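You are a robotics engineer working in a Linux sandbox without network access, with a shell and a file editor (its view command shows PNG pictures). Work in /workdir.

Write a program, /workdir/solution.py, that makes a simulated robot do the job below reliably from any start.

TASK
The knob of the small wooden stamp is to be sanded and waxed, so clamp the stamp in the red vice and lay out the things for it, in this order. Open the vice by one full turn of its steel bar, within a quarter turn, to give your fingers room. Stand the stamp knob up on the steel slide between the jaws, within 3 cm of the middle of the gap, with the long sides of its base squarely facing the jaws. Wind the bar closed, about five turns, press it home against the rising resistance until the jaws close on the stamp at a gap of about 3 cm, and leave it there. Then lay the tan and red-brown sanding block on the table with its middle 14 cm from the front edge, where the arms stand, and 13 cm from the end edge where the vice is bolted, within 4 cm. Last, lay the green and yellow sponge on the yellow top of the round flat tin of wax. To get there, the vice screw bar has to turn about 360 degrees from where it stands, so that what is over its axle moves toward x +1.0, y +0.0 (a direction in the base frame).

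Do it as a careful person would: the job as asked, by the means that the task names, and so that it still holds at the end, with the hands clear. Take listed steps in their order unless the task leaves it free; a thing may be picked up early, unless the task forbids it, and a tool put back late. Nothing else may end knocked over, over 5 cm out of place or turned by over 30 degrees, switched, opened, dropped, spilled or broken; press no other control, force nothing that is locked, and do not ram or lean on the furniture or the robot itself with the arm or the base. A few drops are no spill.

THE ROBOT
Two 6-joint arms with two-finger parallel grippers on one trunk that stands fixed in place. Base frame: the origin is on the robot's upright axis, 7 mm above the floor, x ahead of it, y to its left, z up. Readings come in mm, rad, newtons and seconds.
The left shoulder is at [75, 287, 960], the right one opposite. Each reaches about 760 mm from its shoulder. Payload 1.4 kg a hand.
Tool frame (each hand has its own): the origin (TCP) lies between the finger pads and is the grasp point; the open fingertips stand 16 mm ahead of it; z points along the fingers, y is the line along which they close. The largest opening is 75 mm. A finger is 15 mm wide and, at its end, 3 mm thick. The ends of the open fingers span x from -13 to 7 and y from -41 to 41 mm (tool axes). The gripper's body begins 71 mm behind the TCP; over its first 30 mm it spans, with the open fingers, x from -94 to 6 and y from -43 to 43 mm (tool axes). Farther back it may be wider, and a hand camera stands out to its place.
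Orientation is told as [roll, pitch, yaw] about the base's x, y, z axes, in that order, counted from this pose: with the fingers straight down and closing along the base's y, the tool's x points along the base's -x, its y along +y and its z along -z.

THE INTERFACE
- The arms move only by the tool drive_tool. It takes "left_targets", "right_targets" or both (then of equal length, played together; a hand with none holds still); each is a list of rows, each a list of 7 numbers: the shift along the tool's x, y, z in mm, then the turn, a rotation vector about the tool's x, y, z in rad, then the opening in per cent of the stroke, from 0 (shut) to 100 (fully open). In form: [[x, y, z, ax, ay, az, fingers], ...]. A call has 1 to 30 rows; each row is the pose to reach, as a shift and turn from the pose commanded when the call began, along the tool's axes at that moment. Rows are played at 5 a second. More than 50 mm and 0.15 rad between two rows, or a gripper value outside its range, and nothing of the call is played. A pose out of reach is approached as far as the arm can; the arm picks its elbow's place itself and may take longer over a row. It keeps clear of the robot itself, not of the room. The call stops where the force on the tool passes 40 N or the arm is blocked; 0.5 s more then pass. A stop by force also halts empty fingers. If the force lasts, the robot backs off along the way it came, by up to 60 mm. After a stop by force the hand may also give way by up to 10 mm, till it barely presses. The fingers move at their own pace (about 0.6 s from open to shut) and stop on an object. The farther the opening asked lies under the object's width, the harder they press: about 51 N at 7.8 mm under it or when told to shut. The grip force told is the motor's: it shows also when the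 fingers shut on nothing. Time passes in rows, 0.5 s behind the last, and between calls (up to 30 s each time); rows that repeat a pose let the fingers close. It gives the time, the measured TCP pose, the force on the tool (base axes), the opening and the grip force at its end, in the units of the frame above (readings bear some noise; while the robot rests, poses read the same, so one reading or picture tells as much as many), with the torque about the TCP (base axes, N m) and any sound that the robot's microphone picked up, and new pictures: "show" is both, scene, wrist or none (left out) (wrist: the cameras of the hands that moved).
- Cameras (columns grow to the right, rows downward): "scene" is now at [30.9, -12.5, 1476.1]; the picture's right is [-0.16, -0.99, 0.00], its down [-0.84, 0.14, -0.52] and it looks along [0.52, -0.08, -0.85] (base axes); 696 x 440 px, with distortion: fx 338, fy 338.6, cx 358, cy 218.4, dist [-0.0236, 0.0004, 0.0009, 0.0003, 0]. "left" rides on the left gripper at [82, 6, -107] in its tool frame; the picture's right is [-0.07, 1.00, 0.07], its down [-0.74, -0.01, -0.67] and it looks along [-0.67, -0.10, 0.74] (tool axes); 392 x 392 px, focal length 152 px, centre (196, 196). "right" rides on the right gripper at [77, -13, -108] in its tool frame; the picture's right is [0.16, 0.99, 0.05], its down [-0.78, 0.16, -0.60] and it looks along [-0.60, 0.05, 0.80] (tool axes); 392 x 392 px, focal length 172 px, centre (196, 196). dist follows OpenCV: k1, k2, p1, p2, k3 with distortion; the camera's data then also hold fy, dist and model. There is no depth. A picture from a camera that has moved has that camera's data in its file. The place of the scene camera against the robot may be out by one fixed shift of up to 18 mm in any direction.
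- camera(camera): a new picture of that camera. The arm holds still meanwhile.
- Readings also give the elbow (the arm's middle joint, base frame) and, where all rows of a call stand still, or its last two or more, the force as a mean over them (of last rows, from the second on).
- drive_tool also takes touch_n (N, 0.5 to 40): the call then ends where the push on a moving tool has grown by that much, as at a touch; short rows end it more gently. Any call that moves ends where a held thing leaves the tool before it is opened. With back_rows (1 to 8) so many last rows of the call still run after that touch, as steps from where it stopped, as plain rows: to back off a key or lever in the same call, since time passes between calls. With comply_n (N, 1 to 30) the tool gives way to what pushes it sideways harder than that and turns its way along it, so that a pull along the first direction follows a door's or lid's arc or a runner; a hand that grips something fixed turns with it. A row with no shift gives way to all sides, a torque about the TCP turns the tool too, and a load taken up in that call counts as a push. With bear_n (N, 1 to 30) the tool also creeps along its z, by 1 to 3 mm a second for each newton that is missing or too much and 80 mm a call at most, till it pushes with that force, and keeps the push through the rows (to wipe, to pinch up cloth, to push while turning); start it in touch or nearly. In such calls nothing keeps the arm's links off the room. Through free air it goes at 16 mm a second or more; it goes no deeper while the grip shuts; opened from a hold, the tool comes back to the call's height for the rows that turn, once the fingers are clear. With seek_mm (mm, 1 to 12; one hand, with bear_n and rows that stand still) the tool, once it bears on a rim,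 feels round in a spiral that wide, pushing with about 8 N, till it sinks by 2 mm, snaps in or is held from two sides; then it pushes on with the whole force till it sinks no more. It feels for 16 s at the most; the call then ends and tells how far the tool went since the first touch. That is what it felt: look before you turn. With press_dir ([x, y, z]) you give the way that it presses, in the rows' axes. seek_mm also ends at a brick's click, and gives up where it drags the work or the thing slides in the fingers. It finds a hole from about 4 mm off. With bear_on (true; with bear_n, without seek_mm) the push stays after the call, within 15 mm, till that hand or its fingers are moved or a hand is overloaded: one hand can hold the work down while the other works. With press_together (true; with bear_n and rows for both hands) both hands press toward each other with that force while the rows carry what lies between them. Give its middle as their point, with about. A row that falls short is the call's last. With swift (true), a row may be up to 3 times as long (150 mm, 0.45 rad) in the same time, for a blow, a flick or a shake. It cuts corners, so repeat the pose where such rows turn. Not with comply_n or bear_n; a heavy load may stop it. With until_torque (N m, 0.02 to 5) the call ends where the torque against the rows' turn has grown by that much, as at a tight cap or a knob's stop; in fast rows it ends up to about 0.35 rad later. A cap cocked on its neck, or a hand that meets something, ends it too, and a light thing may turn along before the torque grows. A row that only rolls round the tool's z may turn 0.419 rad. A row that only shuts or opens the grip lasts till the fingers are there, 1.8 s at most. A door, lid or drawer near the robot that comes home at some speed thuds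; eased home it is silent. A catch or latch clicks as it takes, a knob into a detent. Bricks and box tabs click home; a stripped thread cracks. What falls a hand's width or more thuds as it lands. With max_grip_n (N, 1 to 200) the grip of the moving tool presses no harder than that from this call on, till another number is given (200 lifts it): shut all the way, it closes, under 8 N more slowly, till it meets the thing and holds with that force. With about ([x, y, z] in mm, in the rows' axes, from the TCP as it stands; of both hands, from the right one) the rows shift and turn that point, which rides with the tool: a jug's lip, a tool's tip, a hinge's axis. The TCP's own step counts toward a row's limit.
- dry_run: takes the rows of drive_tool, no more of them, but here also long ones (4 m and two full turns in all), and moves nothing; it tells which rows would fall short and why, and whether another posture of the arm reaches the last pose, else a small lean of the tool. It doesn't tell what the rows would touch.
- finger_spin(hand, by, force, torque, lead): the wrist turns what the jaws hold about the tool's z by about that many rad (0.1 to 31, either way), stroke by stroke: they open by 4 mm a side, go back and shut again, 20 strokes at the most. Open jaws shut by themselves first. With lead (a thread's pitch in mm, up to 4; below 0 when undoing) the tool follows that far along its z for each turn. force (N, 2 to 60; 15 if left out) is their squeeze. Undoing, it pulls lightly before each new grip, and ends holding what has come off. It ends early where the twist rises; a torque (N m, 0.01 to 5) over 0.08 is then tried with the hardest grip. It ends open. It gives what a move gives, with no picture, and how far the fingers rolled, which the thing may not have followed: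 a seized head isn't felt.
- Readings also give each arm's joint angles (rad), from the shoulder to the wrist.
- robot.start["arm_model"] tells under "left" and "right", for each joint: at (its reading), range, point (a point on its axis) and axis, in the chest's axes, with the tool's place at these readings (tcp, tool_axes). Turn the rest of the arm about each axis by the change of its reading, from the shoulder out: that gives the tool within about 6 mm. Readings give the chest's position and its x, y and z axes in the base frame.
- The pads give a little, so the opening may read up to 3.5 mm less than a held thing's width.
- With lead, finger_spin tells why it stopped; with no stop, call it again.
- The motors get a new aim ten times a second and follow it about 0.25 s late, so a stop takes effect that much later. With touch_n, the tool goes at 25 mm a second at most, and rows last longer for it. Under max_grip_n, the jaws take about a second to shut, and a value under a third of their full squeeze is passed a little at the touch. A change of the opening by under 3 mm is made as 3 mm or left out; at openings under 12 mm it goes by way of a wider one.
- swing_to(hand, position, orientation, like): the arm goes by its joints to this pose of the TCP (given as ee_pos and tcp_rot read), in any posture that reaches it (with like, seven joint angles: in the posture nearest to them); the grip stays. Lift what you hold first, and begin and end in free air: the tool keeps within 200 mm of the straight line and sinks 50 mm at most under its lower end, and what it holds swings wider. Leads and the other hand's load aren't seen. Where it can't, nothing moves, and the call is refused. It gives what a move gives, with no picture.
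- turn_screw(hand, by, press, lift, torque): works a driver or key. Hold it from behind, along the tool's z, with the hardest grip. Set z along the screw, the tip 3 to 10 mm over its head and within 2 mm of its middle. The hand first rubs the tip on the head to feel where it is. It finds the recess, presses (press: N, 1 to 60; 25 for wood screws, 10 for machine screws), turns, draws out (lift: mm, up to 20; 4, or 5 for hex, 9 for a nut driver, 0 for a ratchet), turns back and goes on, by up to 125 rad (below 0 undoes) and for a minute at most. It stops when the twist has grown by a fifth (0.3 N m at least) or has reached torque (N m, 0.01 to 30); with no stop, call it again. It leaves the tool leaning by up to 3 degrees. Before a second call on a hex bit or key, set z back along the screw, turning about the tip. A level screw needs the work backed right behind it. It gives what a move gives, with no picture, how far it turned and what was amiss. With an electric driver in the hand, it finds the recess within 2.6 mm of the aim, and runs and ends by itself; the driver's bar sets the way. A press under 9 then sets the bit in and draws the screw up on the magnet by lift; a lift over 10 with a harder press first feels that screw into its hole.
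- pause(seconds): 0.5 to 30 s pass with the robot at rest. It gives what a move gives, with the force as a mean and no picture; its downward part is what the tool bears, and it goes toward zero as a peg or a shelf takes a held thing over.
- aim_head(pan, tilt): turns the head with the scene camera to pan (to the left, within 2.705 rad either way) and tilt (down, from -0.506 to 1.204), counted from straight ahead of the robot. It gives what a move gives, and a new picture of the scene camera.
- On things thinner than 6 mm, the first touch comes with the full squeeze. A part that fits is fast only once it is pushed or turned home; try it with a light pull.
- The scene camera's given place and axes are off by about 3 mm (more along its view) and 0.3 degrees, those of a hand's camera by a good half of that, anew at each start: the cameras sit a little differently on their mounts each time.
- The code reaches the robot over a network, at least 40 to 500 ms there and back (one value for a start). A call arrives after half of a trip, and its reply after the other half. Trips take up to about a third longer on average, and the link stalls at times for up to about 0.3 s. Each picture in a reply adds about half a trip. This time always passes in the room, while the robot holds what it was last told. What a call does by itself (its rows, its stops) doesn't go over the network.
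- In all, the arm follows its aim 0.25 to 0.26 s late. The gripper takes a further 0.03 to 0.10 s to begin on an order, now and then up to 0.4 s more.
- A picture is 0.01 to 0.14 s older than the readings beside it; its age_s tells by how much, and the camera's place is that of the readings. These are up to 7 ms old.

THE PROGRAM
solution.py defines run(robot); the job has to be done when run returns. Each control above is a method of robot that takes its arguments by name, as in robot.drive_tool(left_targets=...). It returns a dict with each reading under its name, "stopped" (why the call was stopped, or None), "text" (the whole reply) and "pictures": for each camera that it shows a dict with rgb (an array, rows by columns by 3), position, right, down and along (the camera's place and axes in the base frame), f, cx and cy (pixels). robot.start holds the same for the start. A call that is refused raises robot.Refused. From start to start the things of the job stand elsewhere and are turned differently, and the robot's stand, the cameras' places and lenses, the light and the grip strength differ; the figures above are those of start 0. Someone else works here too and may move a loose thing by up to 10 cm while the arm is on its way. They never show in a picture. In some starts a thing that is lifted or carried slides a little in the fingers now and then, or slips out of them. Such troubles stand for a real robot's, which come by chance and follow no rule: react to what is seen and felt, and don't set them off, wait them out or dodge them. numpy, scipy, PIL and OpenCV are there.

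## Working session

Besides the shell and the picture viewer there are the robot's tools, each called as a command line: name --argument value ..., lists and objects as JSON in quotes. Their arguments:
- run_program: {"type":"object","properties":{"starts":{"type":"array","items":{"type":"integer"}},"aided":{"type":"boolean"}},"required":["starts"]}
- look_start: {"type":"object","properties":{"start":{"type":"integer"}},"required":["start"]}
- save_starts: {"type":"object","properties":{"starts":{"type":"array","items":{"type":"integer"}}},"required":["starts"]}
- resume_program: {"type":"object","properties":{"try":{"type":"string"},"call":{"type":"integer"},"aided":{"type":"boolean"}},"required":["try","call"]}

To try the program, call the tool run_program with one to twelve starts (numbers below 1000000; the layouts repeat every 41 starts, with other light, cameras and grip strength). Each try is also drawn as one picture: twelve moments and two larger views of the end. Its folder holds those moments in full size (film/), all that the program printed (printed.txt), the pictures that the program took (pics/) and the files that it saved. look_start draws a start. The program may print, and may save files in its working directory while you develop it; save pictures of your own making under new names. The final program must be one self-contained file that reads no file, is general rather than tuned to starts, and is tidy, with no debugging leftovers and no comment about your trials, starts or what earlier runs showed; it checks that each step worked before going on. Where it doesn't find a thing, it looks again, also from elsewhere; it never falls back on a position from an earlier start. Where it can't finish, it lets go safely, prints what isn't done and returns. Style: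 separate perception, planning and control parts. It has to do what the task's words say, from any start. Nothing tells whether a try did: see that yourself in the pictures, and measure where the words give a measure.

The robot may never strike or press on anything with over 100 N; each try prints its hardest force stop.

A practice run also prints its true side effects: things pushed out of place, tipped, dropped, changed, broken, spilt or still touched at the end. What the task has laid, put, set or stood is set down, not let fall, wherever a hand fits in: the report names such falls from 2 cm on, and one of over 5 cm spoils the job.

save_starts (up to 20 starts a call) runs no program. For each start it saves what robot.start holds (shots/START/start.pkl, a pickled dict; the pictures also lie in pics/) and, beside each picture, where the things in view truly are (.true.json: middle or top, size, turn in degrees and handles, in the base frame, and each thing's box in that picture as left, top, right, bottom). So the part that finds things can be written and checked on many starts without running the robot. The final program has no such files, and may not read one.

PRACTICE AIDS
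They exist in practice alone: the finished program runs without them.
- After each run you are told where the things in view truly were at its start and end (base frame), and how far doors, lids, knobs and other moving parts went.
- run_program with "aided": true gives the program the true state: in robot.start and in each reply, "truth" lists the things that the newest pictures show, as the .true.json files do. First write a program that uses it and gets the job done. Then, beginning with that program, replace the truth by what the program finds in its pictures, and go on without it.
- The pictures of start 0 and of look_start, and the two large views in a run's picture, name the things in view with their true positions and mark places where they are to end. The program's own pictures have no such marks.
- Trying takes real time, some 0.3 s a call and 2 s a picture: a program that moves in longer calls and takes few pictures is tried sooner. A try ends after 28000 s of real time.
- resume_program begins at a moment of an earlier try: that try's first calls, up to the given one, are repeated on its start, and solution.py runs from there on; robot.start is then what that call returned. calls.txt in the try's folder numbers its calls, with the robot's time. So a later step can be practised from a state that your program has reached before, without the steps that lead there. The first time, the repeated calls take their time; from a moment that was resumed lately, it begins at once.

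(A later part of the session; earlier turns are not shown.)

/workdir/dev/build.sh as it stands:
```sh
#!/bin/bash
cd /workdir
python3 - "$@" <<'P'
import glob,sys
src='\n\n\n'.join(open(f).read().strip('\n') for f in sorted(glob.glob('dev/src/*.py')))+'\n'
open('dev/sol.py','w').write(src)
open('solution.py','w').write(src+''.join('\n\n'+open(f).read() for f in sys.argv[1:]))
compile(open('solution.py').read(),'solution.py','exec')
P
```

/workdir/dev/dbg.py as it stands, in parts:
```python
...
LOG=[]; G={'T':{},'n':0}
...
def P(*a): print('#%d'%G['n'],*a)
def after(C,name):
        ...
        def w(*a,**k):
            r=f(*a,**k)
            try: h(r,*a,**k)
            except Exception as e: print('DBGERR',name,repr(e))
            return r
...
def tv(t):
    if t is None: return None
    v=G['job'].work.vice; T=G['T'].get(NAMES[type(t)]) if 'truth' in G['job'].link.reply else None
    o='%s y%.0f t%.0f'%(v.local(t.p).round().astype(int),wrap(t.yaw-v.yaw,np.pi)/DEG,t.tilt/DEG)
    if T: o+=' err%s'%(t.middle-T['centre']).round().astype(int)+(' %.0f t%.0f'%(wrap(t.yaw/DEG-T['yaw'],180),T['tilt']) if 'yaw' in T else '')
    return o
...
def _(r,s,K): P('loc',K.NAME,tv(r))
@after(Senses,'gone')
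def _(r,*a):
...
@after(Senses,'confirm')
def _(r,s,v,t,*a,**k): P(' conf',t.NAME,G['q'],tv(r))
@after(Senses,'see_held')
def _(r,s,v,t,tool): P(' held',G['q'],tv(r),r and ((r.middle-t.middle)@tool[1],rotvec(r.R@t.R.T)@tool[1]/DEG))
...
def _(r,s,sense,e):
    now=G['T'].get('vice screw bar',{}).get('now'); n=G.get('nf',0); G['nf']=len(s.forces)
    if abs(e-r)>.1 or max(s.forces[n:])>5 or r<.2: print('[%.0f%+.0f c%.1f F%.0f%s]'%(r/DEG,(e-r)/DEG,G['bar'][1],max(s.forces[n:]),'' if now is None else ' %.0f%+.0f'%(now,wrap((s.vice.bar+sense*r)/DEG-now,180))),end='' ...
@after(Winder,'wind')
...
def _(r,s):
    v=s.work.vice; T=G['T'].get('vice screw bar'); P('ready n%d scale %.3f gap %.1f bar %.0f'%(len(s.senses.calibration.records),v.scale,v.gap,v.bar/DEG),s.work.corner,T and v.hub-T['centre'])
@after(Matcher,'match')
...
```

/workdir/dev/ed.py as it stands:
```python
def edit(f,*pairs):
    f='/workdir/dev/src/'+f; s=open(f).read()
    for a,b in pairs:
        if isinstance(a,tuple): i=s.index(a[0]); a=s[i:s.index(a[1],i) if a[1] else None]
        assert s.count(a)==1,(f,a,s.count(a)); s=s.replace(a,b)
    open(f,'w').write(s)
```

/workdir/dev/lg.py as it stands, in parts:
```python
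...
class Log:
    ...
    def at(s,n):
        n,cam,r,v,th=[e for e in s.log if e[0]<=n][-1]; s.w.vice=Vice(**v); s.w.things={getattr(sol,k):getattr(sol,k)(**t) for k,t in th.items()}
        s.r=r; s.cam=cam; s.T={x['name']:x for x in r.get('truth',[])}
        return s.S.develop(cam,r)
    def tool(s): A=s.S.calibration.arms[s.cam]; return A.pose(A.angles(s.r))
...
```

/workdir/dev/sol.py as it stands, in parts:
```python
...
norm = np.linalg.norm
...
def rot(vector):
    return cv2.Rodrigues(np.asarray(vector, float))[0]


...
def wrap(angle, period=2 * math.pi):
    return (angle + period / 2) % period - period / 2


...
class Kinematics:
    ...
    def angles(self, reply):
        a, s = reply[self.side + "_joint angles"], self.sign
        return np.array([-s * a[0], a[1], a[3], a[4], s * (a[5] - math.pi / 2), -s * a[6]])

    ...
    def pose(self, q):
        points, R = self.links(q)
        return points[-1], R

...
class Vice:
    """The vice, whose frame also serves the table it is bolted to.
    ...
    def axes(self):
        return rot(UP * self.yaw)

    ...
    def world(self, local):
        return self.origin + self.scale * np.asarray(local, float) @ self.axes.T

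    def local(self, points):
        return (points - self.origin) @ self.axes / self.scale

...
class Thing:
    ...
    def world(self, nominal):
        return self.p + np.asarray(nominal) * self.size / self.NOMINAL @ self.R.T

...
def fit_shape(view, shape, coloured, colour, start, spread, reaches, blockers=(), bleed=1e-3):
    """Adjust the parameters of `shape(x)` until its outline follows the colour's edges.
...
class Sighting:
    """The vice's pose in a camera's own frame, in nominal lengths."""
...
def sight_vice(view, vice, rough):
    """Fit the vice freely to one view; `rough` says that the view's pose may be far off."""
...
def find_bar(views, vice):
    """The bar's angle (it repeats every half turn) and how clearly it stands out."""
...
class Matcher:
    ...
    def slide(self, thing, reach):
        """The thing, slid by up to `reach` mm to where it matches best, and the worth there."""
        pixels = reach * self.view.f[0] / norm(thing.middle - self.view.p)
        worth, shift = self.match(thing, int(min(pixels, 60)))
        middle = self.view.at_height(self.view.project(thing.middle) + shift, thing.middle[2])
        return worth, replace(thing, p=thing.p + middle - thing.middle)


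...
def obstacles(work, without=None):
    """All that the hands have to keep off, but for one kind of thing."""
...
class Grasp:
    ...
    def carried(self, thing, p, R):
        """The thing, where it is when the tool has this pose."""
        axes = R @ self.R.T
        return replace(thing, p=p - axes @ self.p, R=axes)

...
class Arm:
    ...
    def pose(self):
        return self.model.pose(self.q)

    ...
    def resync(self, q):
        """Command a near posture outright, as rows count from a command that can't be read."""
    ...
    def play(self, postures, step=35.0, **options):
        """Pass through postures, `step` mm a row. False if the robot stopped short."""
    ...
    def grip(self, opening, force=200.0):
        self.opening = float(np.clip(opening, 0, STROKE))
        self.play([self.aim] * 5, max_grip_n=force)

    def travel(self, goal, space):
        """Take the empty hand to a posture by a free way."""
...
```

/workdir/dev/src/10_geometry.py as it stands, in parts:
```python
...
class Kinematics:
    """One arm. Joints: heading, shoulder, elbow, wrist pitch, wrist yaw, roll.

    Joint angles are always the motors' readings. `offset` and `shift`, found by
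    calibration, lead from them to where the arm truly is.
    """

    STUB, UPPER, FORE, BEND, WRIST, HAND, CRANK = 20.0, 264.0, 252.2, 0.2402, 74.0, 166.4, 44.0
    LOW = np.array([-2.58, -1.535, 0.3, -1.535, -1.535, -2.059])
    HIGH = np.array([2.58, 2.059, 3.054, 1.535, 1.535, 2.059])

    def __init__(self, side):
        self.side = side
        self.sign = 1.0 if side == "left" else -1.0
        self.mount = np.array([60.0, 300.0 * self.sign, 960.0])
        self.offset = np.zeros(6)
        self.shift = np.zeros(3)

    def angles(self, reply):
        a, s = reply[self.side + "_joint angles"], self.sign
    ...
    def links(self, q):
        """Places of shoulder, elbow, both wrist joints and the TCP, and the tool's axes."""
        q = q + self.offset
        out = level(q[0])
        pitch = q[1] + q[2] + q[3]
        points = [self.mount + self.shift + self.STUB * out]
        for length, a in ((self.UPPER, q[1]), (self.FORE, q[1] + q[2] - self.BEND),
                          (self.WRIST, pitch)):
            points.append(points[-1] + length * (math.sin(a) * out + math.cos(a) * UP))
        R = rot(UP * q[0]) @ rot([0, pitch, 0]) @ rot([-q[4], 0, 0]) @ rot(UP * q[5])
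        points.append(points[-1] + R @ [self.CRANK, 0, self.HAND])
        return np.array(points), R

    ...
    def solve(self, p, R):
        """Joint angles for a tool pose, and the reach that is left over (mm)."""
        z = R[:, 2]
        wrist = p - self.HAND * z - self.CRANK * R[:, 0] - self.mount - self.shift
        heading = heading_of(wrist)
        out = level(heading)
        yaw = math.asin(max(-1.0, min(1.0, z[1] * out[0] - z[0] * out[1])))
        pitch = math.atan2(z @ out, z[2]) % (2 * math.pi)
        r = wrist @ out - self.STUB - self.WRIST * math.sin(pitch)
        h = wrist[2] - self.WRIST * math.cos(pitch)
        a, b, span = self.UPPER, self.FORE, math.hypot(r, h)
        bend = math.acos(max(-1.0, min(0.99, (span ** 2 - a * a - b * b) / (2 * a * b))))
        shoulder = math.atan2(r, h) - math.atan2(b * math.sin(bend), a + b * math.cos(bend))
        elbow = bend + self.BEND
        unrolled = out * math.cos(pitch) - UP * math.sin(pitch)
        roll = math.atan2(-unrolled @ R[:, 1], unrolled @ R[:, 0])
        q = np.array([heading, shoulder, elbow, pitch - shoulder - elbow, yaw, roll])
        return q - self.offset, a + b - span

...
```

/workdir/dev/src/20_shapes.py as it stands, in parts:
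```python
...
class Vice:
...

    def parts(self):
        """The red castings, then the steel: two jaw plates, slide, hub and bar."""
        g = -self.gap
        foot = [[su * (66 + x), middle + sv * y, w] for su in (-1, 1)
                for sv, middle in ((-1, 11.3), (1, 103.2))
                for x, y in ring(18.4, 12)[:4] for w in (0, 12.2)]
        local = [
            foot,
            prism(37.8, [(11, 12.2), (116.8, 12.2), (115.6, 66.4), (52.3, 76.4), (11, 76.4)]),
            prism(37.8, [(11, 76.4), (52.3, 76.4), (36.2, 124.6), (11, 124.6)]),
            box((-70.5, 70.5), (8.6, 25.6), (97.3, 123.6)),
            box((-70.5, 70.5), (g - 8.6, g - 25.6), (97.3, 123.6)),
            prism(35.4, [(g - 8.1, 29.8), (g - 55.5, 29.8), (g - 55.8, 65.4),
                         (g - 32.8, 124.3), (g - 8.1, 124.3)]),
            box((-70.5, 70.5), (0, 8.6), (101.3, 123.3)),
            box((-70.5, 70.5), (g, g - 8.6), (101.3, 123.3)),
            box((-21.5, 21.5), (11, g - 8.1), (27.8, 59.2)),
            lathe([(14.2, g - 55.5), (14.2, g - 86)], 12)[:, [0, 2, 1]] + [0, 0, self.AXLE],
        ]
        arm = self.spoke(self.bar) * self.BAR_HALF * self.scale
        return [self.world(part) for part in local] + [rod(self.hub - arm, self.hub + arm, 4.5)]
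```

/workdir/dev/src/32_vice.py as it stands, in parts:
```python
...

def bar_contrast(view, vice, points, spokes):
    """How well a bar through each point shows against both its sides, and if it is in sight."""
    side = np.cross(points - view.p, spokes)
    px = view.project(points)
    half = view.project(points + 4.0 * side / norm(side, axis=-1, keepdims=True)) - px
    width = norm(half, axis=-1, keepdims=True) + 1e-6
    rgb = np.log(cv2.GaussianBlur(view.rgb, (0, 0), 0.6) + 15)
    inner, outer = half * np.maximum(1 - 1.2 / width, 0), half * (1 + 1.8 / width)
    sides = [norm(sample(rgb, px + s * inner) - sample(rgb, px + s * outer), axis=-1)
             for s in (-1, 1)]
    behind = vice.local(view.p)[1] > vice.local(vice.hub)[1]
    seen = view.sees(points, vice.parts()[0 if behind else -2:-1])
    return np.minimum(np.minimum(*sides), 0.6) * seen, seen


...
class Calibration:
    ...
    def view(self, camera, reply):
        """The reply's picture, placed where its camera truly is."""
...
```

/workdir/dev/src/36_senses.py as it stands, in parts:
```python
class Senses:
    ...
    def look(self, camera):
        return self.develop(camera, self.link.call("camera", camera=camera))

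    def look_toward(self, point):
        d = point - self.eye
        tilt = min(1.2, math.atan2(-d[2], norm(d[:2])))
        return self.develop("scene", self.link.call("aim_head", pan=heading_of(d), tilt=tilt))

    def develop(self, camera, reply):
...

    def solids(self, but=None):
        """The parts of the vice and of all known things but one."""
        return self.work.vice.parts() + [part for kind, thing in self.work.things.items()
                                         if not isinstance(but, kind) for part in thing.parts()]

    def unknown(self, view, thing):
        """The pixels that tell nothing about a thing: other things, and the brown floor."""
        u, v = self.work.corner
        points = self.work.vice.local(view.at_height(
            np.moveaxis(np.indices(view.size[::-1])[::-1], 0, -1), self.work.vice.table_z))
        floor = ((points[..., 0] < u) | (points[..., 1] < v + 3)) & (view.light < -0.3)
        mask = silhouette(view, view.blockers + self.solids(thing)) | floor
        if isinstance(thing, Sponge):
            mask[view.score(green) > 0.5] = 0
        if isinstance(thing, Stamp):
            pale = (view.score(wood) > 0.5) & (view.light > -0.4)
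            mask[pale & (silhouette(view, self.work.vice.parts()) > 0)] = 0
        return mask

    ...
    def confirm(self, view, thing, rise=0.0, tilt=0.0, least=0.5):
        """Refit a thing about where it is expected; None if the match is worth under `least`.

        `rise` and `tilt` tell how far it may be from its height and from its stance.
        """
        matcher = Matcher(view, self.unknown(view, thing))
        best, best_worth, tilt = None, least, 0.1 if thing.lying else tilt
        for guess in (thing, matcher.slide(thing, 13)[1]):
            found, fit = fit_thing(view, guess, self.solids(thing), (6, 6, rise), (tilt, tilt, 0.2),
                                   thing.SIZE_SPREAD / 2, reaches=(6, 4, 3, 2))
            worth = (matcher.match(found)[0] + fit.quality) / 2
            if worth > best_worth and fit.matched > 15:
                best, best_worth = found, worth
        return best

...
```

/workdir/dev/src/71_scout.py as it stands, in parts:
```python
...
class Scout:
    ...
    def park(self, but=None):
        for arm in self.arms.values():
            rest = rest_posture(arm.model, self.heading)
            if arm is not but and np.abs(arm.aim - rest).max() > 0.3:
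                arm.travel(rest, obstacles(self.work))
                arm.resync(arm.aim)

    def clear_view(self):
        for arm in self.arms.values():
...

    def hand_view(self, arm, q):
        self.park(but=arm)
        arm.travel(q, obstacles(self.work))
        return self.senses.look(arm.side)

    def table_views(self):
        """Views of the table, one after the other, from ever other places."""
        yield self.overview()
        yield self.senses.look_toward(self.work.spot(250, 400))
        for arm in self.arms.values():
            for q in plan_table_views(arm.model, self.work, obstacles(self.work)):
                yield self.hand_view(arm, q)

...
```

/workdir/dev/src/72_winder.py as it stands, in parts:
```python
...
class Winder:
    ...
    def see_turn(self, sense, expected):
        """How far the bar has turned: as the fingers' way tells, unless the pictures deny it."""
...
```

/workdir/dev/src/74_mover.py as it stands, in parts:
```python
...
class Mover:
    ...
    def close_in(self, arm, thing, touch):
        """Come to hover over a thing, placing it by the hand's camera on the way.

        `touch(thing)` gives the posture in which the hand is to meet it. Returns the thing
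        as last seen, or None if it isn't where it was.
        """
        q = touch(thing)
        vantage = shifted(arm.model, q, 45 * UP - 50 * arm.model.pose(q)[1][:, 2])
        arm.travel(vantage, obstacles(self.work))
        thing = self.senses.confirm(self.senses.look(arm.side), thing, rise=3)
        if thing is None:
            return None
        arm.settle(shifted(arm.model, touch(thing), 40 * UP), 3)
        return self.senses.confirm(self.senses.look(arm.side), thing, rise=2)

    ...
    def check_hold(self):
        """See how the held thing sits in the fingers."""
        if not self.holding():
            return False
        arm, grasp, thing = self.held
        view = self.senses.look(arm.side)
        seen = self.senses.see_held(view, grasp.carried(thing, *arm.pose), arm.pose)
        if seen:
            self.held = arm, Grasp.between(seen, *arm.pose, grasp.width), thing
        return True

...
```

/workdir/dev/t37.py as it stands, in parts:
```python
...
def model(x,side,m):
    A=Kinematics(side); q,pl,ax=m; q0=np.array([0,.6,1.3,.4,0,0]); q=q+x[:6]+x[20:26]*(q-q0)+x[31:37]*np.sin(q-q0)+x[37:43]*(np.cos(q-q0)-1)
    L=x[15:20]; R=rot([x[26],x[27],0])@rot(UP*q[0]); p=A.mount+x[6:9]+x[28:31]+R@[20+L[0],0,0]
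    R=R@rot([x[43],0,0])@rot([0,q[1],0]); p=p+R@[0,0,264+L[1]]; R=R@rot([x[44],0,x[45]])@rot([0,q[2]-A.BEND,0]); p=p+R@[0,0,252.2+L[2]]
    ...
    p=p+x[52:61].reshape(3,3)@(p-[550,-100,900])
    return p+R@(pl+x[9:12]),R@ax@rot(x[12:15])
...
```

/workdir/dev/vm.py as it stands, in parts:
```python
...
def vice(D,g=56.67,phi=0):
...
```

```bash
cd /workdir; cat dev/src/72_winder.py dev/src/52_crank.py; cat > dev/t38.py <<'E'
# error of the calibrated model at later views, by sighting the vice in them
from lg import *
import os
np.set_printoptions(precision=0)
ff=sol.fit_shape; last={}
def f(*a,**k): last['f']=ff(*a,**k); return last['f']
sol.fit_shape=f
for d in sorted(x for pat in sys.argv[1:] for x in glob.glob('runs/'+pat)):
    d=os.path.basename(d); g=Log(d); C=[]; o=[]; seen=set()
    n0=[e[0] for e in g.log if e[1]=='scene'][3]
    for e in g.log:
        if e[0]<=n0 or e[1]=='scene': continue
        A=g.S.calibration.arms[e[1]]; vice=Vice(**e[3]); loc=vice.local(A.pose(A.angles(e[2]))[0])
        kind='crank' if loc[1]<-vice.gap-40 else 'held' if loc[1]<0 and loc[0]>-60 and e[2][e[1]+'_gripper_width']>20 else None
        if not kind or (kind=='crank' and len(C)>=7): continue
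        v=g.at(e[0]); s=sight_vice(v,vice,True); err=np.full(3,np.nan)
        if s:
            Rc=vice.axes@s.axes.T; pc=vice.world(Sighting.PIVOT)-Rc@s.place*vice.scale; p=g.tool()[0]; err=(pc+Rc@v.R.T@(p-v.p)-p)@vice.axes
        if kind=='crank': C.append([*err,last['f'].quality])
        else: o.append('held %s q%.2f'%(err,last['f'].quality))
    C=np.array(C); print(d,'crank',np.nanmedian(C[:,:3],0),'sd',np.nanstd(C[:,:3],0),'ok %d/%d'%((C[:,3]>=.55).sum(),len(C)),*o,flush=True)
E
(timeout 550 python3 dev/t38.py '02[01]_*' '025*' > /tmp/a1.txt & timeout 550 python3 dev/t38.py '02[24]_*' > /tmp/a2.txt & wait); cat /tmp/a1.txt /tmp/a2.txt
```

```text
# ======================================================================================
# Control: winding the vice
# ======================================================================================

class Winder:
    """Turns the bar stroke by stroke, and checks each stroke with the hand's camera."""

    OPEN, CLOSE = 1, -1
    PRESS, JAM = 5.0, 12.0      # N over the running force: on the stamp, and elsewhere

    def __init__(self, arm, senses, work):
        self.arm, self.senses, self.work, self.vice = arm, senses, work, work.vice
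        self.crank = Crank(arm.model, work.vice)
        self.forces = [3.0] * 5
        self.home = False       # whether the jaws have been pressed onto the stamp

    def wind(self, sense, turn):
        """Turn the bar by an angle, or until it is home. Returns how far it went."""
        arm, crank = self.arm, self.crank
        arm.grip(0)
        start = crank.posture(crank.stroke(sense, turn)[1], crank.CLEAR)
        arm.travel(shifted(arm.model, start, 50 * UP - 20 * self.vice.axes[:, 1]),
                   obstacles(self.work))
        arm.play([start])
        turned, misses = 0.0, 0
        while turn - turned > 20 * DEG and not self.home:
            went, resisted = self.stroke(sense, turn - turned)
            turned += went
            self.home = resisted and sense == self.CLOSE and self.vice.gap < Stamp.NOMINAL[1]
            misses += resisted or went < 10 * DEG
            if misses > 5 and not self.home:
                raise Failure("the bar doesn't follow the fingers")
        return turned

    def stroke(self, sense, turn):
        """One stroke. Returns how far the bar went, and whether it ended by resisting."""
        arm, crank, vice = self.arm, self.crank, self.vice
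        spoke, first, last = crank.stroke(sense, turn)
        arc = np.linspace(crank.place(arm.q)[0], first, 5)[1:]
        arm.play([crank.posture(angle, crank.CLEAR) for angle in arc])
        arm.settle(crank.posture(first, crank.CLEAR), 4)
        arm.settle(crank.posture(first, crank.DEPTH), 4, 1)
        near_stamp = sense == self.CLOSE and vice.gap < Stamp.NOMINAL[1] + 1
        resisted = self.push_round(sense, last, self.PRESS if near_stamp else self.JAM)
        expected = max(0.0, sense * (crank.pushed_to(arm.q, sense) - spoke))
        behind = np.clip(crank.place(arm.q)[0] - sense * 12 * DEG, -crank.farthest, crank.farthest)
        arm.play([crank.posture(behind, depth) for depth in (crank.DEPTH, crank.CLEAR)], step=20)
        went = self.see_turn(sense, expected)
        vice.bar += sense * went
        vice.gap += sense * went * vice.PITCH / (2 * math.pi)
        return went, resisted

    def push_round(self, sense, last, limit):
        """Follow the circle up to an angle. Returns whether the bar resisted before that.

        The fingers hardly slide on the bar, so only the push round the circle may build up.
        """
        arm, crank, vice = self.arm, self.crank, self.vice
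        for _ in range(45):
            (angle, radius, _), spoke = crank.place(arm.q), crank.pushed_to(arm.q, sense)
            axes = np.array([vice.spoke(spoke + sense * math.pi / 2), vice.spoke(spoke),
                             vice.axes[:, 1]])
            force = axes @ arm.push()
            self.forces.append(force[0])
            extra = self.forces[-2:] - np.median(self.forces)
            left = sense * (last - angle)
            if extra.min() > limit:
                return True
            if left < 3 * DEG:
                break
            excess = (force - np.clip(force, (-1, -1, -1), (30, 1, 2))) @ axes
            lead = arm.aim - arm.q - arm.give(arm.q) @ excess
            ahead = angle + sense * min(left + 2 * DEG, (18 if extra[-1] < 3 else 9) * DEG)
            if not arm.play([crank.posture(ahead, crank.DEPTH, radius) + lead], step=12):
                break
        return False

    def bar_views(self):
        arm = self.arm
        yield self.senses.look(arm.side)
        yield self.senses.look("scene")
        arm.play([shifted(arm.model, arm.aim, 20 * UP - 80 * self.vice.axes[:, 1])])
        yield self.senses.look(arm.side)

    def see_turn(self, sense, expected):
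        """How far the bar has turned: as the fingers' way tells, unless the pictures deny it."""
        gap = self.vice.gap + sense * expected * self.vice.PITCH / (2 * math.pi)
        views = []
        for view in self.bar_views():
            views.append(view)
            angle, clarity = find_bar(views, replace(self.vice, gap=gap))
            short = wrap(expected - sense * (angle - self.vice.bar), math.pi)
            if abs(short) < 20 * DEG:
                return expected
        went = expected - short % math.pi
        return went if clarity > 1.3 and went > -12 * DEG else expected
# ======================================================================================
# Planning: pushing the bar round with the shut fingers
# ======================================================================================

class Crank:
    """Fingertip poses about the vice's screw, told by angle, radius and depth.

    The depth is how far the fingertips reach past the middle of the bar. The hand
    lies on its side, so that the fingers' steep backs do the pushing. It works in
    strokes of under half a turn, on the half of the circle that faces the robot.
    """

    TIP = np.array([-3.0, 0.0, 16.0])
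    FLANKS = np.array([(x, side * y, 16 - back) for back in range(70) for side in (-1, 1)
                       for x, y in ((7, 3 + back / 3), (-13, 3 + back / 3), (-13 - back, 3))])
    DEPTH, CLEAR = 16.0, -34.0
    STANCE = np.array([58, 84]) * DEG       # the fingers' slant to the bar's plane, and their lean
    RANGE = np.array([[12, 45], [80, 95]]) * DEG
    RUN_UP = 16 * DEG
    LONGEST = 140 * DEG     # after half a turn, the bar would look as if it hadn't moved

    def __init__(self, arm, vice):
        self.arm, self.vice = arm, vice
        spare = min(arm.solve(*arm.pose(self.posture(end, self.DEPTH)))[1]
                    for end in (-106 * DEG, 106 * DEG))
        self.farthest = np.interp(spare, (20, 40), (106, 118)) * DEG    # from the front

    def posture(self, angle, depth, near_radius=None):
        """The posture that comes as near to the best stance as the arm's range allows."""
        vice, arm, balls = self.vice, self.arm, hand_balls(0)
        radius = 62 * math.cos(angle) ** 2 + 60 * vice.scale * math.sin(angle) ** 2
        if near_radius is not None:
            radius = np.clip(np.clip(radius, near_radius - 5, near_radius + 5), 52, 68)
        crossing = vice.hub + vice.spoke(angle) * radius

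        def solve(stance, deep):
            R = tool_axes(vice.yaw + stance[0], stance[1], math.pi / 2)
            return arm.solve(crossing + vice.axes[:, 1] * deep - R @ self.TIP, R)

        def strain(stance):
            off = [(stance - self.STANCE) / (12 * DEG)]
            for deep in (self.DEPTH, self.CLEAR):
                q, spare = solve(stance, deep)
                excess = np.r_[(14 - spare) / 2, (abs(q[4]) - 60 * DEG) / (10 * DEG),
                               (arm.LOW + 0.25 - q) / 0.05, (q - arm.HIGH + 0.25) / 0.05,
                               (q[2] - 2.55) / 0.15, (40 - ROBOT_DECK.arm_room(arm, q, balls)) / 4]
                off.append(np.maximum(excess, 0))
            return np.concatenate(off)

        starts = np.array(list(itertools.product(range(14, 58, 6), (70, 82)))) * DEG
        start = min(starts, key=lambda stance: norm(strain(stance)))
        q, spare = solve(least_squares(strain, start, bounds=self.RANGE, xtol=1e-4).x, depth)
        if spare < 3:
            raise Failure("the bar is out of the arm's reach")
        return q

    def polar(self, q, points):
        """Angles, radii and depths of points of the tool, in a posture."""
        p, R = self.arm.pose(q)
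        u, depth, w = ((p + points @ R.T - self.vice.hub) @ self.vice.axes).T
        return np.arctan2(w, -u), np.hypot(u, w), depth

    def place(self, q):
        return self.polar(q, self.TIP)

    def pushed_to(self, q, sense):
        """The angle of the bar's end that lies against the fingers in a posture."""
        angles, radii, depths = self.polar(q, self.FLANKS)
        beside = np.abs(depths) < np.abs(depths).min() + 2
        return sense * (sense * angles + 4 / radii)[beside].max()

    def touching(self, spoke, sense):
        """The fingertips' angle when they lie against the bar's end, as far as they can go."""
        angle = np.clip(spoke, -self.farthest, self.farthest)
        for _ in range(3):
            angle += spoke - self.pushed_to(self.posture(angle, self.DEPTH), sense)
            angle = np.clip(angle, -self.farthest, self.farthest)
        return angle

    def stroke(self, sense, turn):
        """For the next stroke: the angle of the end to push, and the fingers' first and last."""
        ahead = sense * (120 * DEG - self.farthest)
        spoke = wrap(self.vice.bar - ahead, math.pi) + ahead
        first = self.touching(spoke, sense) - sense * self.RUN_UP
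        last = self.touching(spoke + sense * min(turn, self.LONGEST), sense)
        return spoke, np.clip(first, -self.farthest, self.farthest), last
020_start19 crank [2. 3. 1.] sd [1. 2. 2.] ok 7/7 held [-1.  0. -0.] q0.63
020_start21 crank [0. 1. 1.] sd [1. 3. 1.] ok 7/7 held [-1.  2.  2.] q0.75
020_start28 crank [-5.  2. -0.] sd [1. 3. 1.] ok 6/7 held [-2. -0. -2.] q0.75
022_start125 crank [ 2.  0. -2.] sd [1. 2. 1.] ok 7/7 held [-1.  2. -1.] q0.61
022_start127 crank [-4.  8. -7.] sd [3. 8. 2.] ok 6/7 held [-0.  2. -2.] q0.62
022_start128 crank [-2.  3.  3.] sd [2. 2. 1.] ok 7/7 held [-0. -0. -3.] q0.63
022_start143 crank [ 0.  4. -2.] sd [1. 3. 1.] ok 5/7 held [ 0.  2. -1.] q0.66
022_start154 crank [-3.  3. -3.] sd [1. 3. 1.] ok 6/7 held [ 0.  2. -1.] q0.67
022_start160 crank [-1.  5. -3.] sd [1. 3. 2.] ok 2/4
024_start130 crank [ 4.  3. -0.] sd [1. 2. 2.] ok 4/4
024_start133 crank [ 1. -0.  0.] sd [1. 1. 1.] ok 4/4 held [ 4. -6. -7.] q0.64
024_start145 crank [ 1. -1. -0.] sd [1. 1. 1.] ok 4/4 held [-1. -1. -2.] q0.69Traceback (most recent call last):
  File "/workdir/dev/t38.py", line 10, in <module>
    n0=[e[0] for e in g.log if e[1]=='scene'][3]
       ~~~~~~~~~~~~~~~~~~~~~~~~~~~~~~~~~~~~~~^^^
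IndexError: list index out of range
```

```bash
cd /workdir && cat > /tmp/e.py <<'E'
import sys; sys.path.insert(0,'/workdir/dev')
from ed import edit
edit('32_vice.py',('def bar_contrast(','''def sight_drift(view, vice, tcp, covers):
    """Fit how far a hand near the vice is from its reckoned place, as its camera shows."""
    parts = vice.parts()
    near = min(np.vstack(parts[:Vice.RED_PARTS]), key=lambda corner: norm(corner - tcp))

    def shape(x):
        return [tcp - x[:3] + (part - tcp) @ rot(x[3:]).T for part in parts[:-1]]

    starts = [np.zeros(3), *(10 * view.R.T[:2]), *(-10 * view.R.T[:2])]
    return max((fit_shape(view, shape, Vice.RED_PARTS, vice_red, [*start, 0, 0, 0],
                          [5] * 3 + [0.005] * 3, (12, 9, 6, 4, 3, 2), covers + parts[-1:])
                for start in starts), key=lambda fit: fit.matched)


def bar_contrast('''))
E
python3 /tmp/e.py; dev/build.sh; cat > dev/t38.py <<'E'
# error of the calibrated model at later views, by sighting the vice in them
from lg import *
import os
np.set_printoptions(precision=0)
ff=sol.fit_shape; last=[]
def f(*a,**k): last.append(ff(*a,**k)); return last[-1]
sol.fit_shape=f
for d in sorted(x for pat in sys.argv[1:] for x in glob.glob('runs/'+pat)):
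    d=os.path.basename(d); g=Log(d); C=[]; o=[]; seen=set()
    for e in g.log:
        if e[0]<=40 or e[1]=='scene': continue
        A=g.S.calibration.arms[e[1]]; vice=Vice(**e[3]); loc=vice.local(A.pose(A.angles(e[2]))[0])
        kind='crank' if loc[1]<-vice.gap-40 else 'held' if loc[1]<0 and loc[0]>-60 and e[2][e[1]+'_gripper_width']>20 else 'gap' if loc[1]<0 else None
        if not kind or (kind=='crank' and len(C)>=5): continue
        v=g.at(e[0]); last.clear(); F=sight_drift(v,vice,g.tool()[0],[])
        t='%d,%d,%d q%.0f/%d'%(*F.x[:3].round(),100*F.quality,F.matched)+('*' if norm(F.x[:3]-last[0].x[:3])>3 else '')
        (C if kind=='crank' else o).append(t if kind=='crank' else kind+' '+t)
    print(d[9:],' | '.join(C+o),flush=True)
E
(timeout 550 python3 dev/t38.py '020_*' '025*' '024_start133' > /tmp/a1.txt & timeout 550 python3 dev/t38.py '022_*' > /tmp/a2.txt & wait); cat /tmp/a1.txt /tmp/a2.txt
```

```text
19 2,2,0 q65/141 | 1,3,2 q81/222 | 2,1,0 q57/97 | 2,1,4 q60/219 | 4,0,2 q53/156 | held -1,0,0 q64/233 | gap 0,-1,-1 q68/236 | gap 1,0,-1 q65/228
21 2,0,1 q68/120 | 2,-1,2 q75/179 | 3,-1,2 q70/97 | 2,-4,1 q63/179 | 4,-4,0 q61/83 | held 1,2,0 q78/192 | gap 1,2,0 q68/216 | gap 3,-1,0 q61/188
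28 -5,0,-1 q69/140 | -3,-1,0 q71/191 | -4,-2,-1 q77/132 | -5,-3,1 q55/188 | -5,-3,-1 q50/125 | held -2,-1,-2 q75/241 | gap 1,-3,-1 q73/246 | gap 1,-2,-3 q63/212
37 
4 1,8,-6 q54/148 | 2,10,-6 q81/206 | 1,9,-9 q78/164
133 1,0,0 q71/154 | 1,0,1 q72/199 | 1,0,0 q69/132 | 1,-1,1 q59/206 | held 4,-5,-7 q64/221 | gap 2,-3,1 q77/242
130 4,2,0 q65/115 | 4,1,1 q79/178 | 5,1,1 q75/75 | 5,-1,1 q52/162 | held -2,0,-1 q69/273 | gap 2,-3,-2 q64/196
135 14,-1,-8 q70/93 | 13,-6,-8 q62/67 | 6,-1,0 q67/143 | 14,-4,-6 q65/67 | 14,-7,-6 q63/47 | held 14,-5,-12 q64/209 | gap 7,-6,-8 q67/180
125 3,2,-2 q59/109 | 3,1,-1 q75/174 | 3,0,-2 q54/79 | 3,-1,-1 q64/210 | 5,-1,-1 q52/126 | held -1,3,-1 q61/204 | gap 1,0,1 q67/203 | gap 2,-1,-1 q65/206
127 1,8,-5 q53/146 | 1,9,-5 q72/176 | 0,6,-5 q52/137 | 3,11,-5 q54/188 | 0,8,-6 q41/109 | held 2,2,-2 q59/159 | gap -1,1,1 q71/263 | gap -3,1,1 q74/222
128 0,4,2 q56/96 | -1,3,3 q69/150 | 1,3,2 q59/91 | 0,2,2 q57/192 | -1,-3,2 q54/140 | held 0,-1,-3 q60/195 | gap 2,-2,1 q76/203 | gap 2,-1,0 q66/187
143 4,2,-4 q54/155 | 1,1,-1 q69/178 | 3,0,-4 q49/122 | 2,2,-2 q69/244 | 1,1,-3 q45/94 | held 1,1,-1 q67/215 | gap -2,0,1 q68/231 | gap 0,0,0 q69/263 | gap -1,-1,0 q70/228
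154 0,2,-3 q71/199 | -1,2,-1 q54/181 | 1,2,-4 q72/156 | 0,3,-3 q73/204 | 9,4,-3 q52/112 | held 1,0,-1 q65/219 | gap -1,1,0 q66/196 | gap -1,-1,1 q57/155
160 4,1,-4 q50/178 | 1,2,-1 q71/184 | 2,1,-4 q50/139 | 1,4,-4 q60/218
```

```bash
cd /workdir && cat > /tmp/e.py <<'E'
import sys; sys.path.insert(0,'/workdir/dev')
from ed import edit
edit('32_vice.py',(('def sight_drift','def bar_contrast('),'''def sight_drift(view, vice, tcp, covers):
    """How far a hand is from its reckoned place, by the vice in its view; zero if unclear."""
    *parts, bar = vice.parts()

    def shape(x):
        return [tcp - x[:3] + (part - tcp) @ rot(x[3:]).T for part in parts]

    fit = fit_shape(view, shape, Vice.RED_PARTS, vice_red, np.zeros(6), [5] * 3 + [0.005] * 3,
                    (12, 9, 6, 4, 3, 2), [*covers, bar])
    return fit.x[:3] * (fit.quality > 0.45 and fit.matched > 60)


'''))
edit('10_geometry.py',
('''    calibration, lead from them to where the arm truly is.
''','''    calibration, lead from them to where the arm truly is. `drift` is what is still amiss
    about the present posture, as far as it has been seen.
'''),
('        self.shift = np.zeros(3)\n','        self.shift = np.zeros(3)\n        self.drift = np.zeros(3)\n'),
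('[self.mount + self.shift + self.STUB','[self.mount + self.shift + self.drift + self.STUB'),
('- self.mount - self.shift\n','- self.mount - self.shift - self.drift\n'))
edit('36_senses.py',('    def look_toward(','''    def look_anchored(self, side, covers=()):
        """Look with a hand, and correct its arm's model by the vice if this is in view."""
        view, arm = self.look(side), self.calibration.arms[side]
        tcp = arm.pose(arm.angles(self.link.reply))[0]
        arm.drift = arm.drift + sight_drift(view, self.work.vice, tcp, covers)
        return self.develop(side, self.link.reply)

    def look_toward('''))
E
python3 /tmp/e.py; dev/build.sh; cat > dev/t39.py <<'E'
# does anchoring improve the placing of things from vantage / hover views?
from lg import *
import os
np.set_printoptions(precision=0)
N={Stamp:'grade stamp',Block:'sanding block',Sponge:'scouring sponge'}; E=[]
for d in sorted(x for pat in sys.argv[1:] for x in glob.glob('runs/'+pat)):
    d=os.path.basename(d); g=Log(d); o=[]; g.at([e[0] for e in g.log if e[1]=='scene' and e[0]>25][0]); off=g.w.vice.hub-g.T['vice screw bar']['centre']
    for e in g.log:
        if e[0]<=40 or e[1]=='scene': continue
        wd=e[2][e[1]+'_gripper_width']
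        if wd<50 or e[2][e[1]+'_gripper_force']>2: continue
        v=g.at(e[0]); A=g.S.calibration.arms[e[1]]; p=g.tool()[0]; K=min(N,key=lambda K:norm(g.w.things[K].middle-p) if K in g.w.things else 1e9); T=g.T.get(N[K])
        a=g.S.confirm(v,g.w.things[K],rise=3); A.drift=sight_drift(v,g.w.vice,p,g.S.solids()[11:]); dr=A.drift; b=g.S.confirm(g.at(e[0]),g.w.things[K],rise=3); A.drift=np.zeros(3)
        if a and b and T and dr.any(): E.append([*(a.middle-T['centre']-off),*(b.middle-T['centre']-off)]); o.append('%s>%s'%(np.array(E[-1][:3]).round().astype(int),np.array(E[-1][3:]).round().astype(int)))
    print(d[9:],*o,flush=True)
np.set_printoptions(precision=1); print(np.sqrt((np.array(E)**2).mean(0)))
E
(timeout 550 python3 dev/t39.py '025*' '024*' > /tmp/a1.txt & timeout 550 python3 dev/t39.py '022_*' > /tmp/a2.txt & wait); cat /tmp/a1.txt /tmp/a2.txt | tr -s ' '
```

```text
130 [ 2 6 -2]>[ 0 7 -2]
133 [-2 -1 2]>[1 2 1] [-4 -3 4]>[1 1 0] [-5 2 1]>[-1 -1 2] [ 1 1 -1]>[1 1 0] [1 0 0]>[1 1 0]
145 [-4 -3 -2]>[-2 -1 -1] [-5 -3 -2]>[-2 0 0] [-4 -1 3]>[-6 0 2] [-2 -4 2]>[-4 -1 1]
130 [-1 0 -1]>[-2 1 -1] [-3 3 0]>[-3 2 0] [-4 3 0]>[ 1 4 -2]
135 [-13 5 0]>[-1 -2 -2] [-2 -5 -2]>[-4 -5 2] [ 0 2 -5]>[-1 2 -3] [-7 -2 -2]>[-3 -1 -1] [-7 -1 -4]>[-3 -2 -2] [-2 -6 -1]>[-4 -4 0] [ 0 -6 -1]>[-4 -2 0]
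[4.6 3.5 2.2 2.8 2.7 1.4]
125 [ 0 -1 0]>[ 0 -2 -1] [-2 -1 -1]>[ 3 1 -3] [ 2 -2 -5]>[ 3 2 -2] [ 4 -2 -4]>[ 4 2 -2] [ 4 -4 -4]>[ 4 1 -2] [ 0 -1 -4]>[ 2 0 -3] [ 0 -1 -4]>[ 0 4 -1]
127 [-4 1 -1]>[ 0 0 -1] [-4 1 -2]>[-1 0 -1] [-5 2 -4]>[ 0 0 -2] [-3 0 -4]>[ 2 2 -1] [-5 1 -4]>[ 1 0 -2] [-3 2 -3]>[ 1 1 -1] [-4 2 -3]>[ 1 0 -2] [-2 1 -4]>[ 2 0 -1] [-5 2 -4]>[ 1 0 -2] [-3 0 -4]>[ 1 0 -2] [-5 1 -3]>[ 1 0 -2] [-3 1 -4]>[ 1 0 -2] [-5 2 -4]>[ 1 0 -2] [-3 0 -4]>[ 2 0 -1] [-4 1 -4]>[ 2 -1 -2] [-3 0 -4]>[ 2 0 -1] [-4 2 -3]>[ 1 0 -2] [-4 0 -4]>[ 2 0 -2] [-4 2 -3]>[ 1 0 -2] [-3 0 -4]>[ 2 0 -2] [-4 1 -3]>[ 1 -1 -2] [-4 0 -4]>[ 1 1 -1] [-5 2 -3]>[ 0 0 -2] [-4 0 -4]>[ 2 0 -2] [-4 1 -3]>[ 2 0 -2] [-2 1 -3]>[ 2 0 -2]
128 [0 5 0]>[2 4 0] [1 3 0]>[ 3 2 -1] [ 2 -1 0]>[ 3 1 -1] [ 7 -1 -3]>[ 7 3 -3] [ 7 0 -2]>[ 6 4 -2] [ 6 0 -2]>[ 6 2 -2] [ 7 -2 -2]>[ 6 3 -2] [ 7 0 -2]>[ 7 3 -2] [ 7 0 -1]>[ 6 3 -2]
143 [ 2 -1 -1]>[ 4 -1 0] [ 3 -1 -1]>[ 4 -1 -1] [ 2 -4 -5]>[ 3 -4 -5] [ 5 0 -5]>[ 5 0 -5]
154 [-6 0 -1]>[-1 -1 0] [-6 1 -2]>[-2 -1 0]
160 [-2 1 -2]>[-1 1 -2] [-2 0 -2]>[ 0 1 -2] [-3 1 -3]>[-2 2 -3] [-3 0 -3]>[-2 7 -2] [-5 0 -3]>[-2 0 -3] [-4 -1 -3]>[-1 -1 -3] [-2 -1 -3]>[-1 0 -3] [-4 1 -3]>[-1 1 -3] [-3 0 -3]>[-1 0 -3] [-4 1 -3]>[-1 1 -4] [-3 1 -3]>[-2 1 -3] [-2 0 -3]>[-1 0 -3] [-2 -1 -3]>[ 0 1 -2] [-5 1 -3]>[-2 1 -3] [-3 0 -3]>[-2 1 -3] [-2 0 -2]>[-1 1 -2] [-4 1 -3]>[-1 1 -4] [-3 1 -3]>[-1 1 -2] [-3 -1 -3]>[-1 1 -2]
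[3.9 1.4 3.1 2.7 1.7 2.3]
```

```bash
cd /workdir && cat > /tmp/e.py <<'E'
import sys; sys.path.insert(0,'/workdir/dev')
from ed import edit
edit('36_senses.py',(('    def look_anchored','    def look_toward('),'''    def look_anchored(self, side, held=None, trust=1.0):
        """Look with a hand, and correct its arm's model by the vice if this is in view."""
        view, arm = self.look(side), self.calibration.arms[side]
        tcp = arm.pose(arm.angles(self.link.reply))[0]
        covers = self.loose_parts(held) + (held.parts() if held else [])
        arm.drift = arm.drift + trust * sight_drift(view, self.work.vice, tcp, covers)
        return self.develop(side, self.link.reply)

'''),
(('    def solids(','    def unknown('),'''    def loose_parts(self, but=None):
        """The parts of all known things but one."""
        return [part for kind, thing in self.work.things.items() if not isinstance(but, kind)
                for part in thing.parts()]

    def solids(self, but=None):
        return self.work.vice.parts() + self.loose_parts(but)

'''),('matcher.slide(thing, 13)','matcher.slide(thing, 18)'))
edit('71_scout.py',('''                arm.resync(arm.aim)
''','''                arm.resync(arm.aim)
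                arm.model.drift = np.zeros(3)
'''),
(('    def hand_view(','    def table_views'),'''    def hand_view(self, arm, q, anchored=False):
        self.park(but=arm)
        arm.travel(q, obstacles(self.work))
        return self.senses.look_anchored(arm.side) if anchored else self.senses.look(arm.side)

'''),
('''            arm.grip(0)
            yield self.hand_view(arm, q)''','''            arm.grip(0)
            yield self.hand_view(arm, q, anchored=True)'''))
edit('72_winder.py',('''        arm.play([start])
''','''        arm.play([start])
        self.senses.look_anchored(arm.side)
'''),
('''        yield self.senses.look(arm.side)
        yield self.senses.look("scene")''','''        yield self.senses.look_anchored(arm.side, trust=0.4)
        yield self.senses.look("scene")'''),
('''        went = self.see_turn(sense, expected)
        vice.bar += sense * went
        vice.gap += sense * went * vice.PITCH / (2 * math.pi)
        return went, resisted
''','''        vice.turn_bar(sense * expected)
        went = self.see_turn(sense, expected)
        vice.turn_bar(sense * (went - expected))
        return went, resisted
'''),
('''        gap = self.vice.gap + sense * expected * self.vice.PITCH / (2 * math.pi)
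''',''),
('''find_bar(views, replace(self.vice, gap=gap))
            short = wrap(expected - sense * (angle - self.vice.bar), math.pi)''','''find_bar(views, self.vice)
            short = wrap(sense * (self.vice.bar - angle), math.pi)'''))
edit('20_shapes.py',('    def parts(self):\n','''    def turn_bar(self, angle):
        self.bar += angle
        self.gap += angle * self.PITCH / (2 * math.pi)

    def parts(self):
'''))
edit('74_mover.py',('self.senses.confirm(self.senses.look(arm.side), thing, rise=3)','self.senses.confirm(self.senses.look_anchored(arm.side), thing, rise=3)'),
('self.senses.confirm(self.senses.look(arm.side), thing, rise=2)','self.senses.confirm(self.senses.look_anchored(arm.side), thing, rise=2)'),
('view = self.senses.look(arm.side)\n        seen','view = self.senses.look_anchored(arm.side, grasp.carried(thing, *arm.pose))\n        seen'))
E
python3 /tmp/e.py; sed -i 's/wrap((s.vice.bar+sense\*r)\/DEG-now,180)/wrap(s.vice.bar\/DEG-now,180)/' dev/dbg.py; python3 - <<'E'
s=open('/workdir/dev/dbg.py').read()
s=s.replace("@after(Senses,'gone')","""@after(Senses,'look_anchored')
def _(r,s,side,*a,**k):
    LOG.pop(); d=s.calibration.arms[side].drift
    if norm(d-G.get('d'+side,0))>5: P(' drift',side[0],d.round())
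    G['d'+side]=d
@after(Senses,'gone')""")
s=s.replace("o+=' err%s'%(t.middle-T['centre'])","o+=' err%s'%(t.middle-T['centre']-G.get('off',0))").replace("T=G['T'].get('vice screw bar'); P(","T=G['T'].get('vice screw bar'); G['off']=v.hub-T['centre'] if T else 0; P(")
s=s.replace("def _(r,s,v,t,*a,**k): P(' conf'","def _(r,s,v,t,*a,**k):\n    if r is None or 'least' in k or 'truth' in s.link.reply or float(G['q'][1:5])<.6: P(' conf'")
open('/workdir/dev/dbg.py','w').write(s)
E
dev/build.sh dev/dbg.py
```

```text
(no output)
```

run_program --starts '[135,168]' --aided true

```text
start 135: the program ran to its end; ended at 914 s after 650 calls; force stops 0; side effects: none; picture: runs/026_start135/film.png
truly, at the start (base frame, mm): vice screw bar middle [696.0, -176.0, 852.0], turned to 3400.0 degrees (shut 0.0, open 200.0); grade stamp middle [511.0, 131.0, 844.0], turned 170.0 degrees; vice jaw middle [696.0, -99.0, 877.0], slid to 58.9 (shut 0.0, open 83.0); sanding block middle [683.0, 154.0, 819.0], turned 91.0 degrees; right front corner of the table top [456.0, 193.0, 805.0], turned -91.0 degrees; scouring sponge middle [536.0, 228.0, 821.0]; tin of table wax middle [399.0, 336.0, 815.0], turned -126.0 degrees; moisture meter middle [703.0, 417.0, 818.0], turned -91.0 degrees
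truly, at the end (base frame, mm): vice screw bar middle [696.0, -146.0, 852.0], turned to 1635.7 degrees (shut 0.0, open 200.0); grade stamp middle [684.0, -55.0, 909.0], turned -176.0 degrees; vice jaw middle [697.0, -68.0, 877.0], slid to 28.3 (shut 0.0, open 83.0); sanding block middle [454.0, 78.0, 819.0], turned 118.0 degrees; right front corner of the table top [456.0, 193.0, 805.0], turned -91.0 degrees; scouring sponge middle [398.0, 334.0, 843.0]; tin of table wax middle [399.0, 336.0, 815.0], turned -126.0 degrees
truly, parts that move: vice screw bar turns from 0 (shut) to 200 (open) degrees: 3400 at the start, 1635.7 to 3761.9 on the way, 1635.7 at the end; vice jaw slides from 0 (shut) to 83 (open) mm: 58.9 at the start, 28.3 to 65.2 on the way, 28.3 at the end; sander switch turns from -22 (shut) to 22 (open) degrees: -22 at the start, -22 to -22 on the way, -22 at the end; moisture meter power key slides from 0 (shut) to 2 (open) mm: -0 at the start, -0 to -0 on the way, -0 at the end; sanding disc turns from 0 (shut) to 360 (open) degrees: 0 at the start, 0 to 0 on the way, 0 at the end
rr[-2 -1 -1] -0 t0
#135  conf stamp q0.67 m105 w0.83 [-186  163    0] y-16 t0 err[-2 -1 -1] -0 t0
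#145 TAKE stamp right cost 5.3 True width 29.8 of 31
#149  drift r [ 14.  -5. -12.]
#149  held q0.71 m92 [ -6 -42 134] y-0 t9 err[ 4  4 -4] -1 t8 (array([-2.6, -0.8,  1.2]), array([-0.3, -1.4,  2.7]))
#168 SET stamp True [  1 -44  68] y1 t12 err[ 6 10  4] -2 t2 off [5.8 2.4 1.4]
#171  drift r [ 6. -5. -7.]
#171  conf stamp q0.55 m76 w0.66 [ -8 -50  61] y4 t6 err[ 8  1 -3] 2 t2
#175  drift r [ 4. -2.  2.]
[46+0 c1.8 F7 1636-8]
#537 wound 2136 gap 26.9 Fmed 1.4 [1.5 2.4 3.9 5.5 6.6 7.3]
#540  drift r [ 9. -6. -7.]
#540  conf stamp q0.65 m86 w0.38 [-13 -14  62] y3 t1 err[ 0 -2 -2] -2 t0
#543 loc sanding block [-18 189   0] y-88 t0 err[-4  0  0] 0 t0
#546  conf sanding block q0.97 m103 w0.93 [-15 190  -1] y-89 t0 err[-2  1 -1] 0 t0
#554  conf sanding block q0.00 m0 w-0.00 None
#554 DRAG left False 180 mm 0 [-183  136    0] y-88 t0 err[-266  -53    0] 1 t0
#558 loc sanding block [ 69 187   0] y-89 t0 err[-4 -1  0] 0 t0
#561  conf sanding block q0.95 m112 w0.90 [ 73 187  -3] y-90 t0 err[ 0 -1 -3] -0 t0
#566  conf sanding block q0.96 m125 w0.88 [ 72 185  -3] y-90 t0 err[-1 -3 -3] 0 t0
#575 DRAG left True 260 mm 0 [-180  169    0] y-89 t0 err[-6  0  0] 3 t0
#578 loc sanding block [-178  169    0] y88 t0 err[-4  0  0] 0 t0
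#581  drift l [5. 2. 1.]
#581  conf sanding block q0.95 m102 w0.95 [-176  169   -2] y87 t0 err[-1  0 -2] -0 t0
#589  conf sanding block q0.98 m130 w0.94 [-176  170   -3] y87 t0 err[-2  1 -3] -0 t0
#599 TAKE sanding block left cost 2.5 True width 64.8 of 64
#602  held q0.85 m108 [-240  119   32] y-63 t1 err[-2  1 -2] 0 t0 (array([-0.4, -1.4, -1.1]), array([0.3, 0.4, 0.3]))
#614 SET sanding block True [-233  116   -1] y-62 t0 err[ 1  1 -1] -0 t0 off [ 2.6 -1.5 -1.1]
#617 loc sanding block [-238  113    0] y-62 t0 err[-4 -2  0] 0 t0
#618 loc sponge [-200  271    0] y35 t0 err[-4 -2 -1]
#619 loc tin [-293  360    0] y13 t0 err[-5 -3  1] -41 t0
#622  drift l [3. 0. 6.]
#622  conf sponge q0.93 m99 w0.94 [-198  274    0] y35 t0 err[-2  1 -1]
#627  conf sponge q0.82 m113 w0.91 [-197  273    0] y35 t0 err[-1  1  0]
#633 TAKE sponge left cost 1.8 True width 60.2 of 68
#635  held q0.58 m64 [-294  360   58] y37 t1 err[-4  0  0] (array([ 0.2,  0.3, -3. ]), array([-0.9, -1.1, -1.7]))
#647 SET sponge True [-293  362   23] y35 t0 err[-5  1  1] off [-0.5  1.7 -1.2]
#650 find tin None
#650 loc sponge [-295  358   24] y33 t0 err[-7 -3  2]
The job is done.
#650 cpu 127

start 168: the program ran to its end; ended at 106 s after 44 calls; force stops 0; side effects: none; picture: runs/026_start168/film.png
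truly, at the start (base frame, mm): vice screw bar middle [249.0, -577.0, 788.0], turned to 3400.0 degrees (shut 0.0, open 200.0); grade stamp middle [335.0, -263.0, 781.0], turned 44.0 degrees; vice jaw middle [299.0, -527.0, 811.0], slid to 54.0 (shut 0.0, open 76.0); sanding block middle [537.0, -321.0, 760.0], turned 80.0 degrees; right front corner of the table top [330.0, -182.0, 745.0], turned -135.0 degrees; scouring sponge middle [448.0, -166.0, 760.0]; tin of table wax middle [344.0, -86.0, 755.0], turned -141.0 degrees
truly, at the end (base frame, mm): vice screw bar middle [249.0, -577.0, 788.0], turned to 3400.0 degrees (shut 0.0, open 200.0); grade stamp middle [335.0, -263.0, 781.0], turned 44.0 degrees; vice jaw middle [299.0, -527.0, 811.0], slid to 54.0 (shut 0.0, open 76.0); sanding block middle [537.0, -321.0, 760.0], turned 80.0 degrees; right front corner of the table top [330.0, -182.0, 745.0], turned -135.0 degrees; scouring sponge middle [448.0, -166.0, 760.0]; tin of table wax middle [344.0, -86.0, 755.0], turned -141.0 degrees
truly, parts that move: vice screw bar turns from 0 (shut) to 200 (open) degrees: 3400 at the start, 3400 to 3400 on the way, 3400 at the end; vice jaw slides from 0 (shut) to 76 (open) mm: 54 at the start, 54 to 54 on the way, 54 at the end; sander switch turns from -22 (shut) to 22 (open) degrees: -22 at the start, -22 to -22 on the way, -22 at the end; moisture meter power key slides from 0 (shut) to 1 (open) mm: -0 at the start, -0 to -0 on the way, -0 at the end
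#33 STOP None ['left hand out of reach, approached as far as the arm can: row 11 (row 11: the arm would meet the other arm; short by 5.0 mm and 0.052 rad)']
#36 STOP None ['left hand out of reach, approached as far as the arm can: row 1 (row 1: the arm would meet the other arm; short by 7.0 mm and 0.035 rad)']
#39 STOP None ['left hand out of reach, approached as far as the arm can: row 2 (row 2: the arm would meet the other arm; short by 7.0 mm and 0.017 rad)']
Stopped: the left arm is held up on its way. Not done: finding the work, opening the vice, standing the stamp in the vice, closing the vice, laying out the sanding block, laying the sponge on the tin.
#44 cpu 15
```

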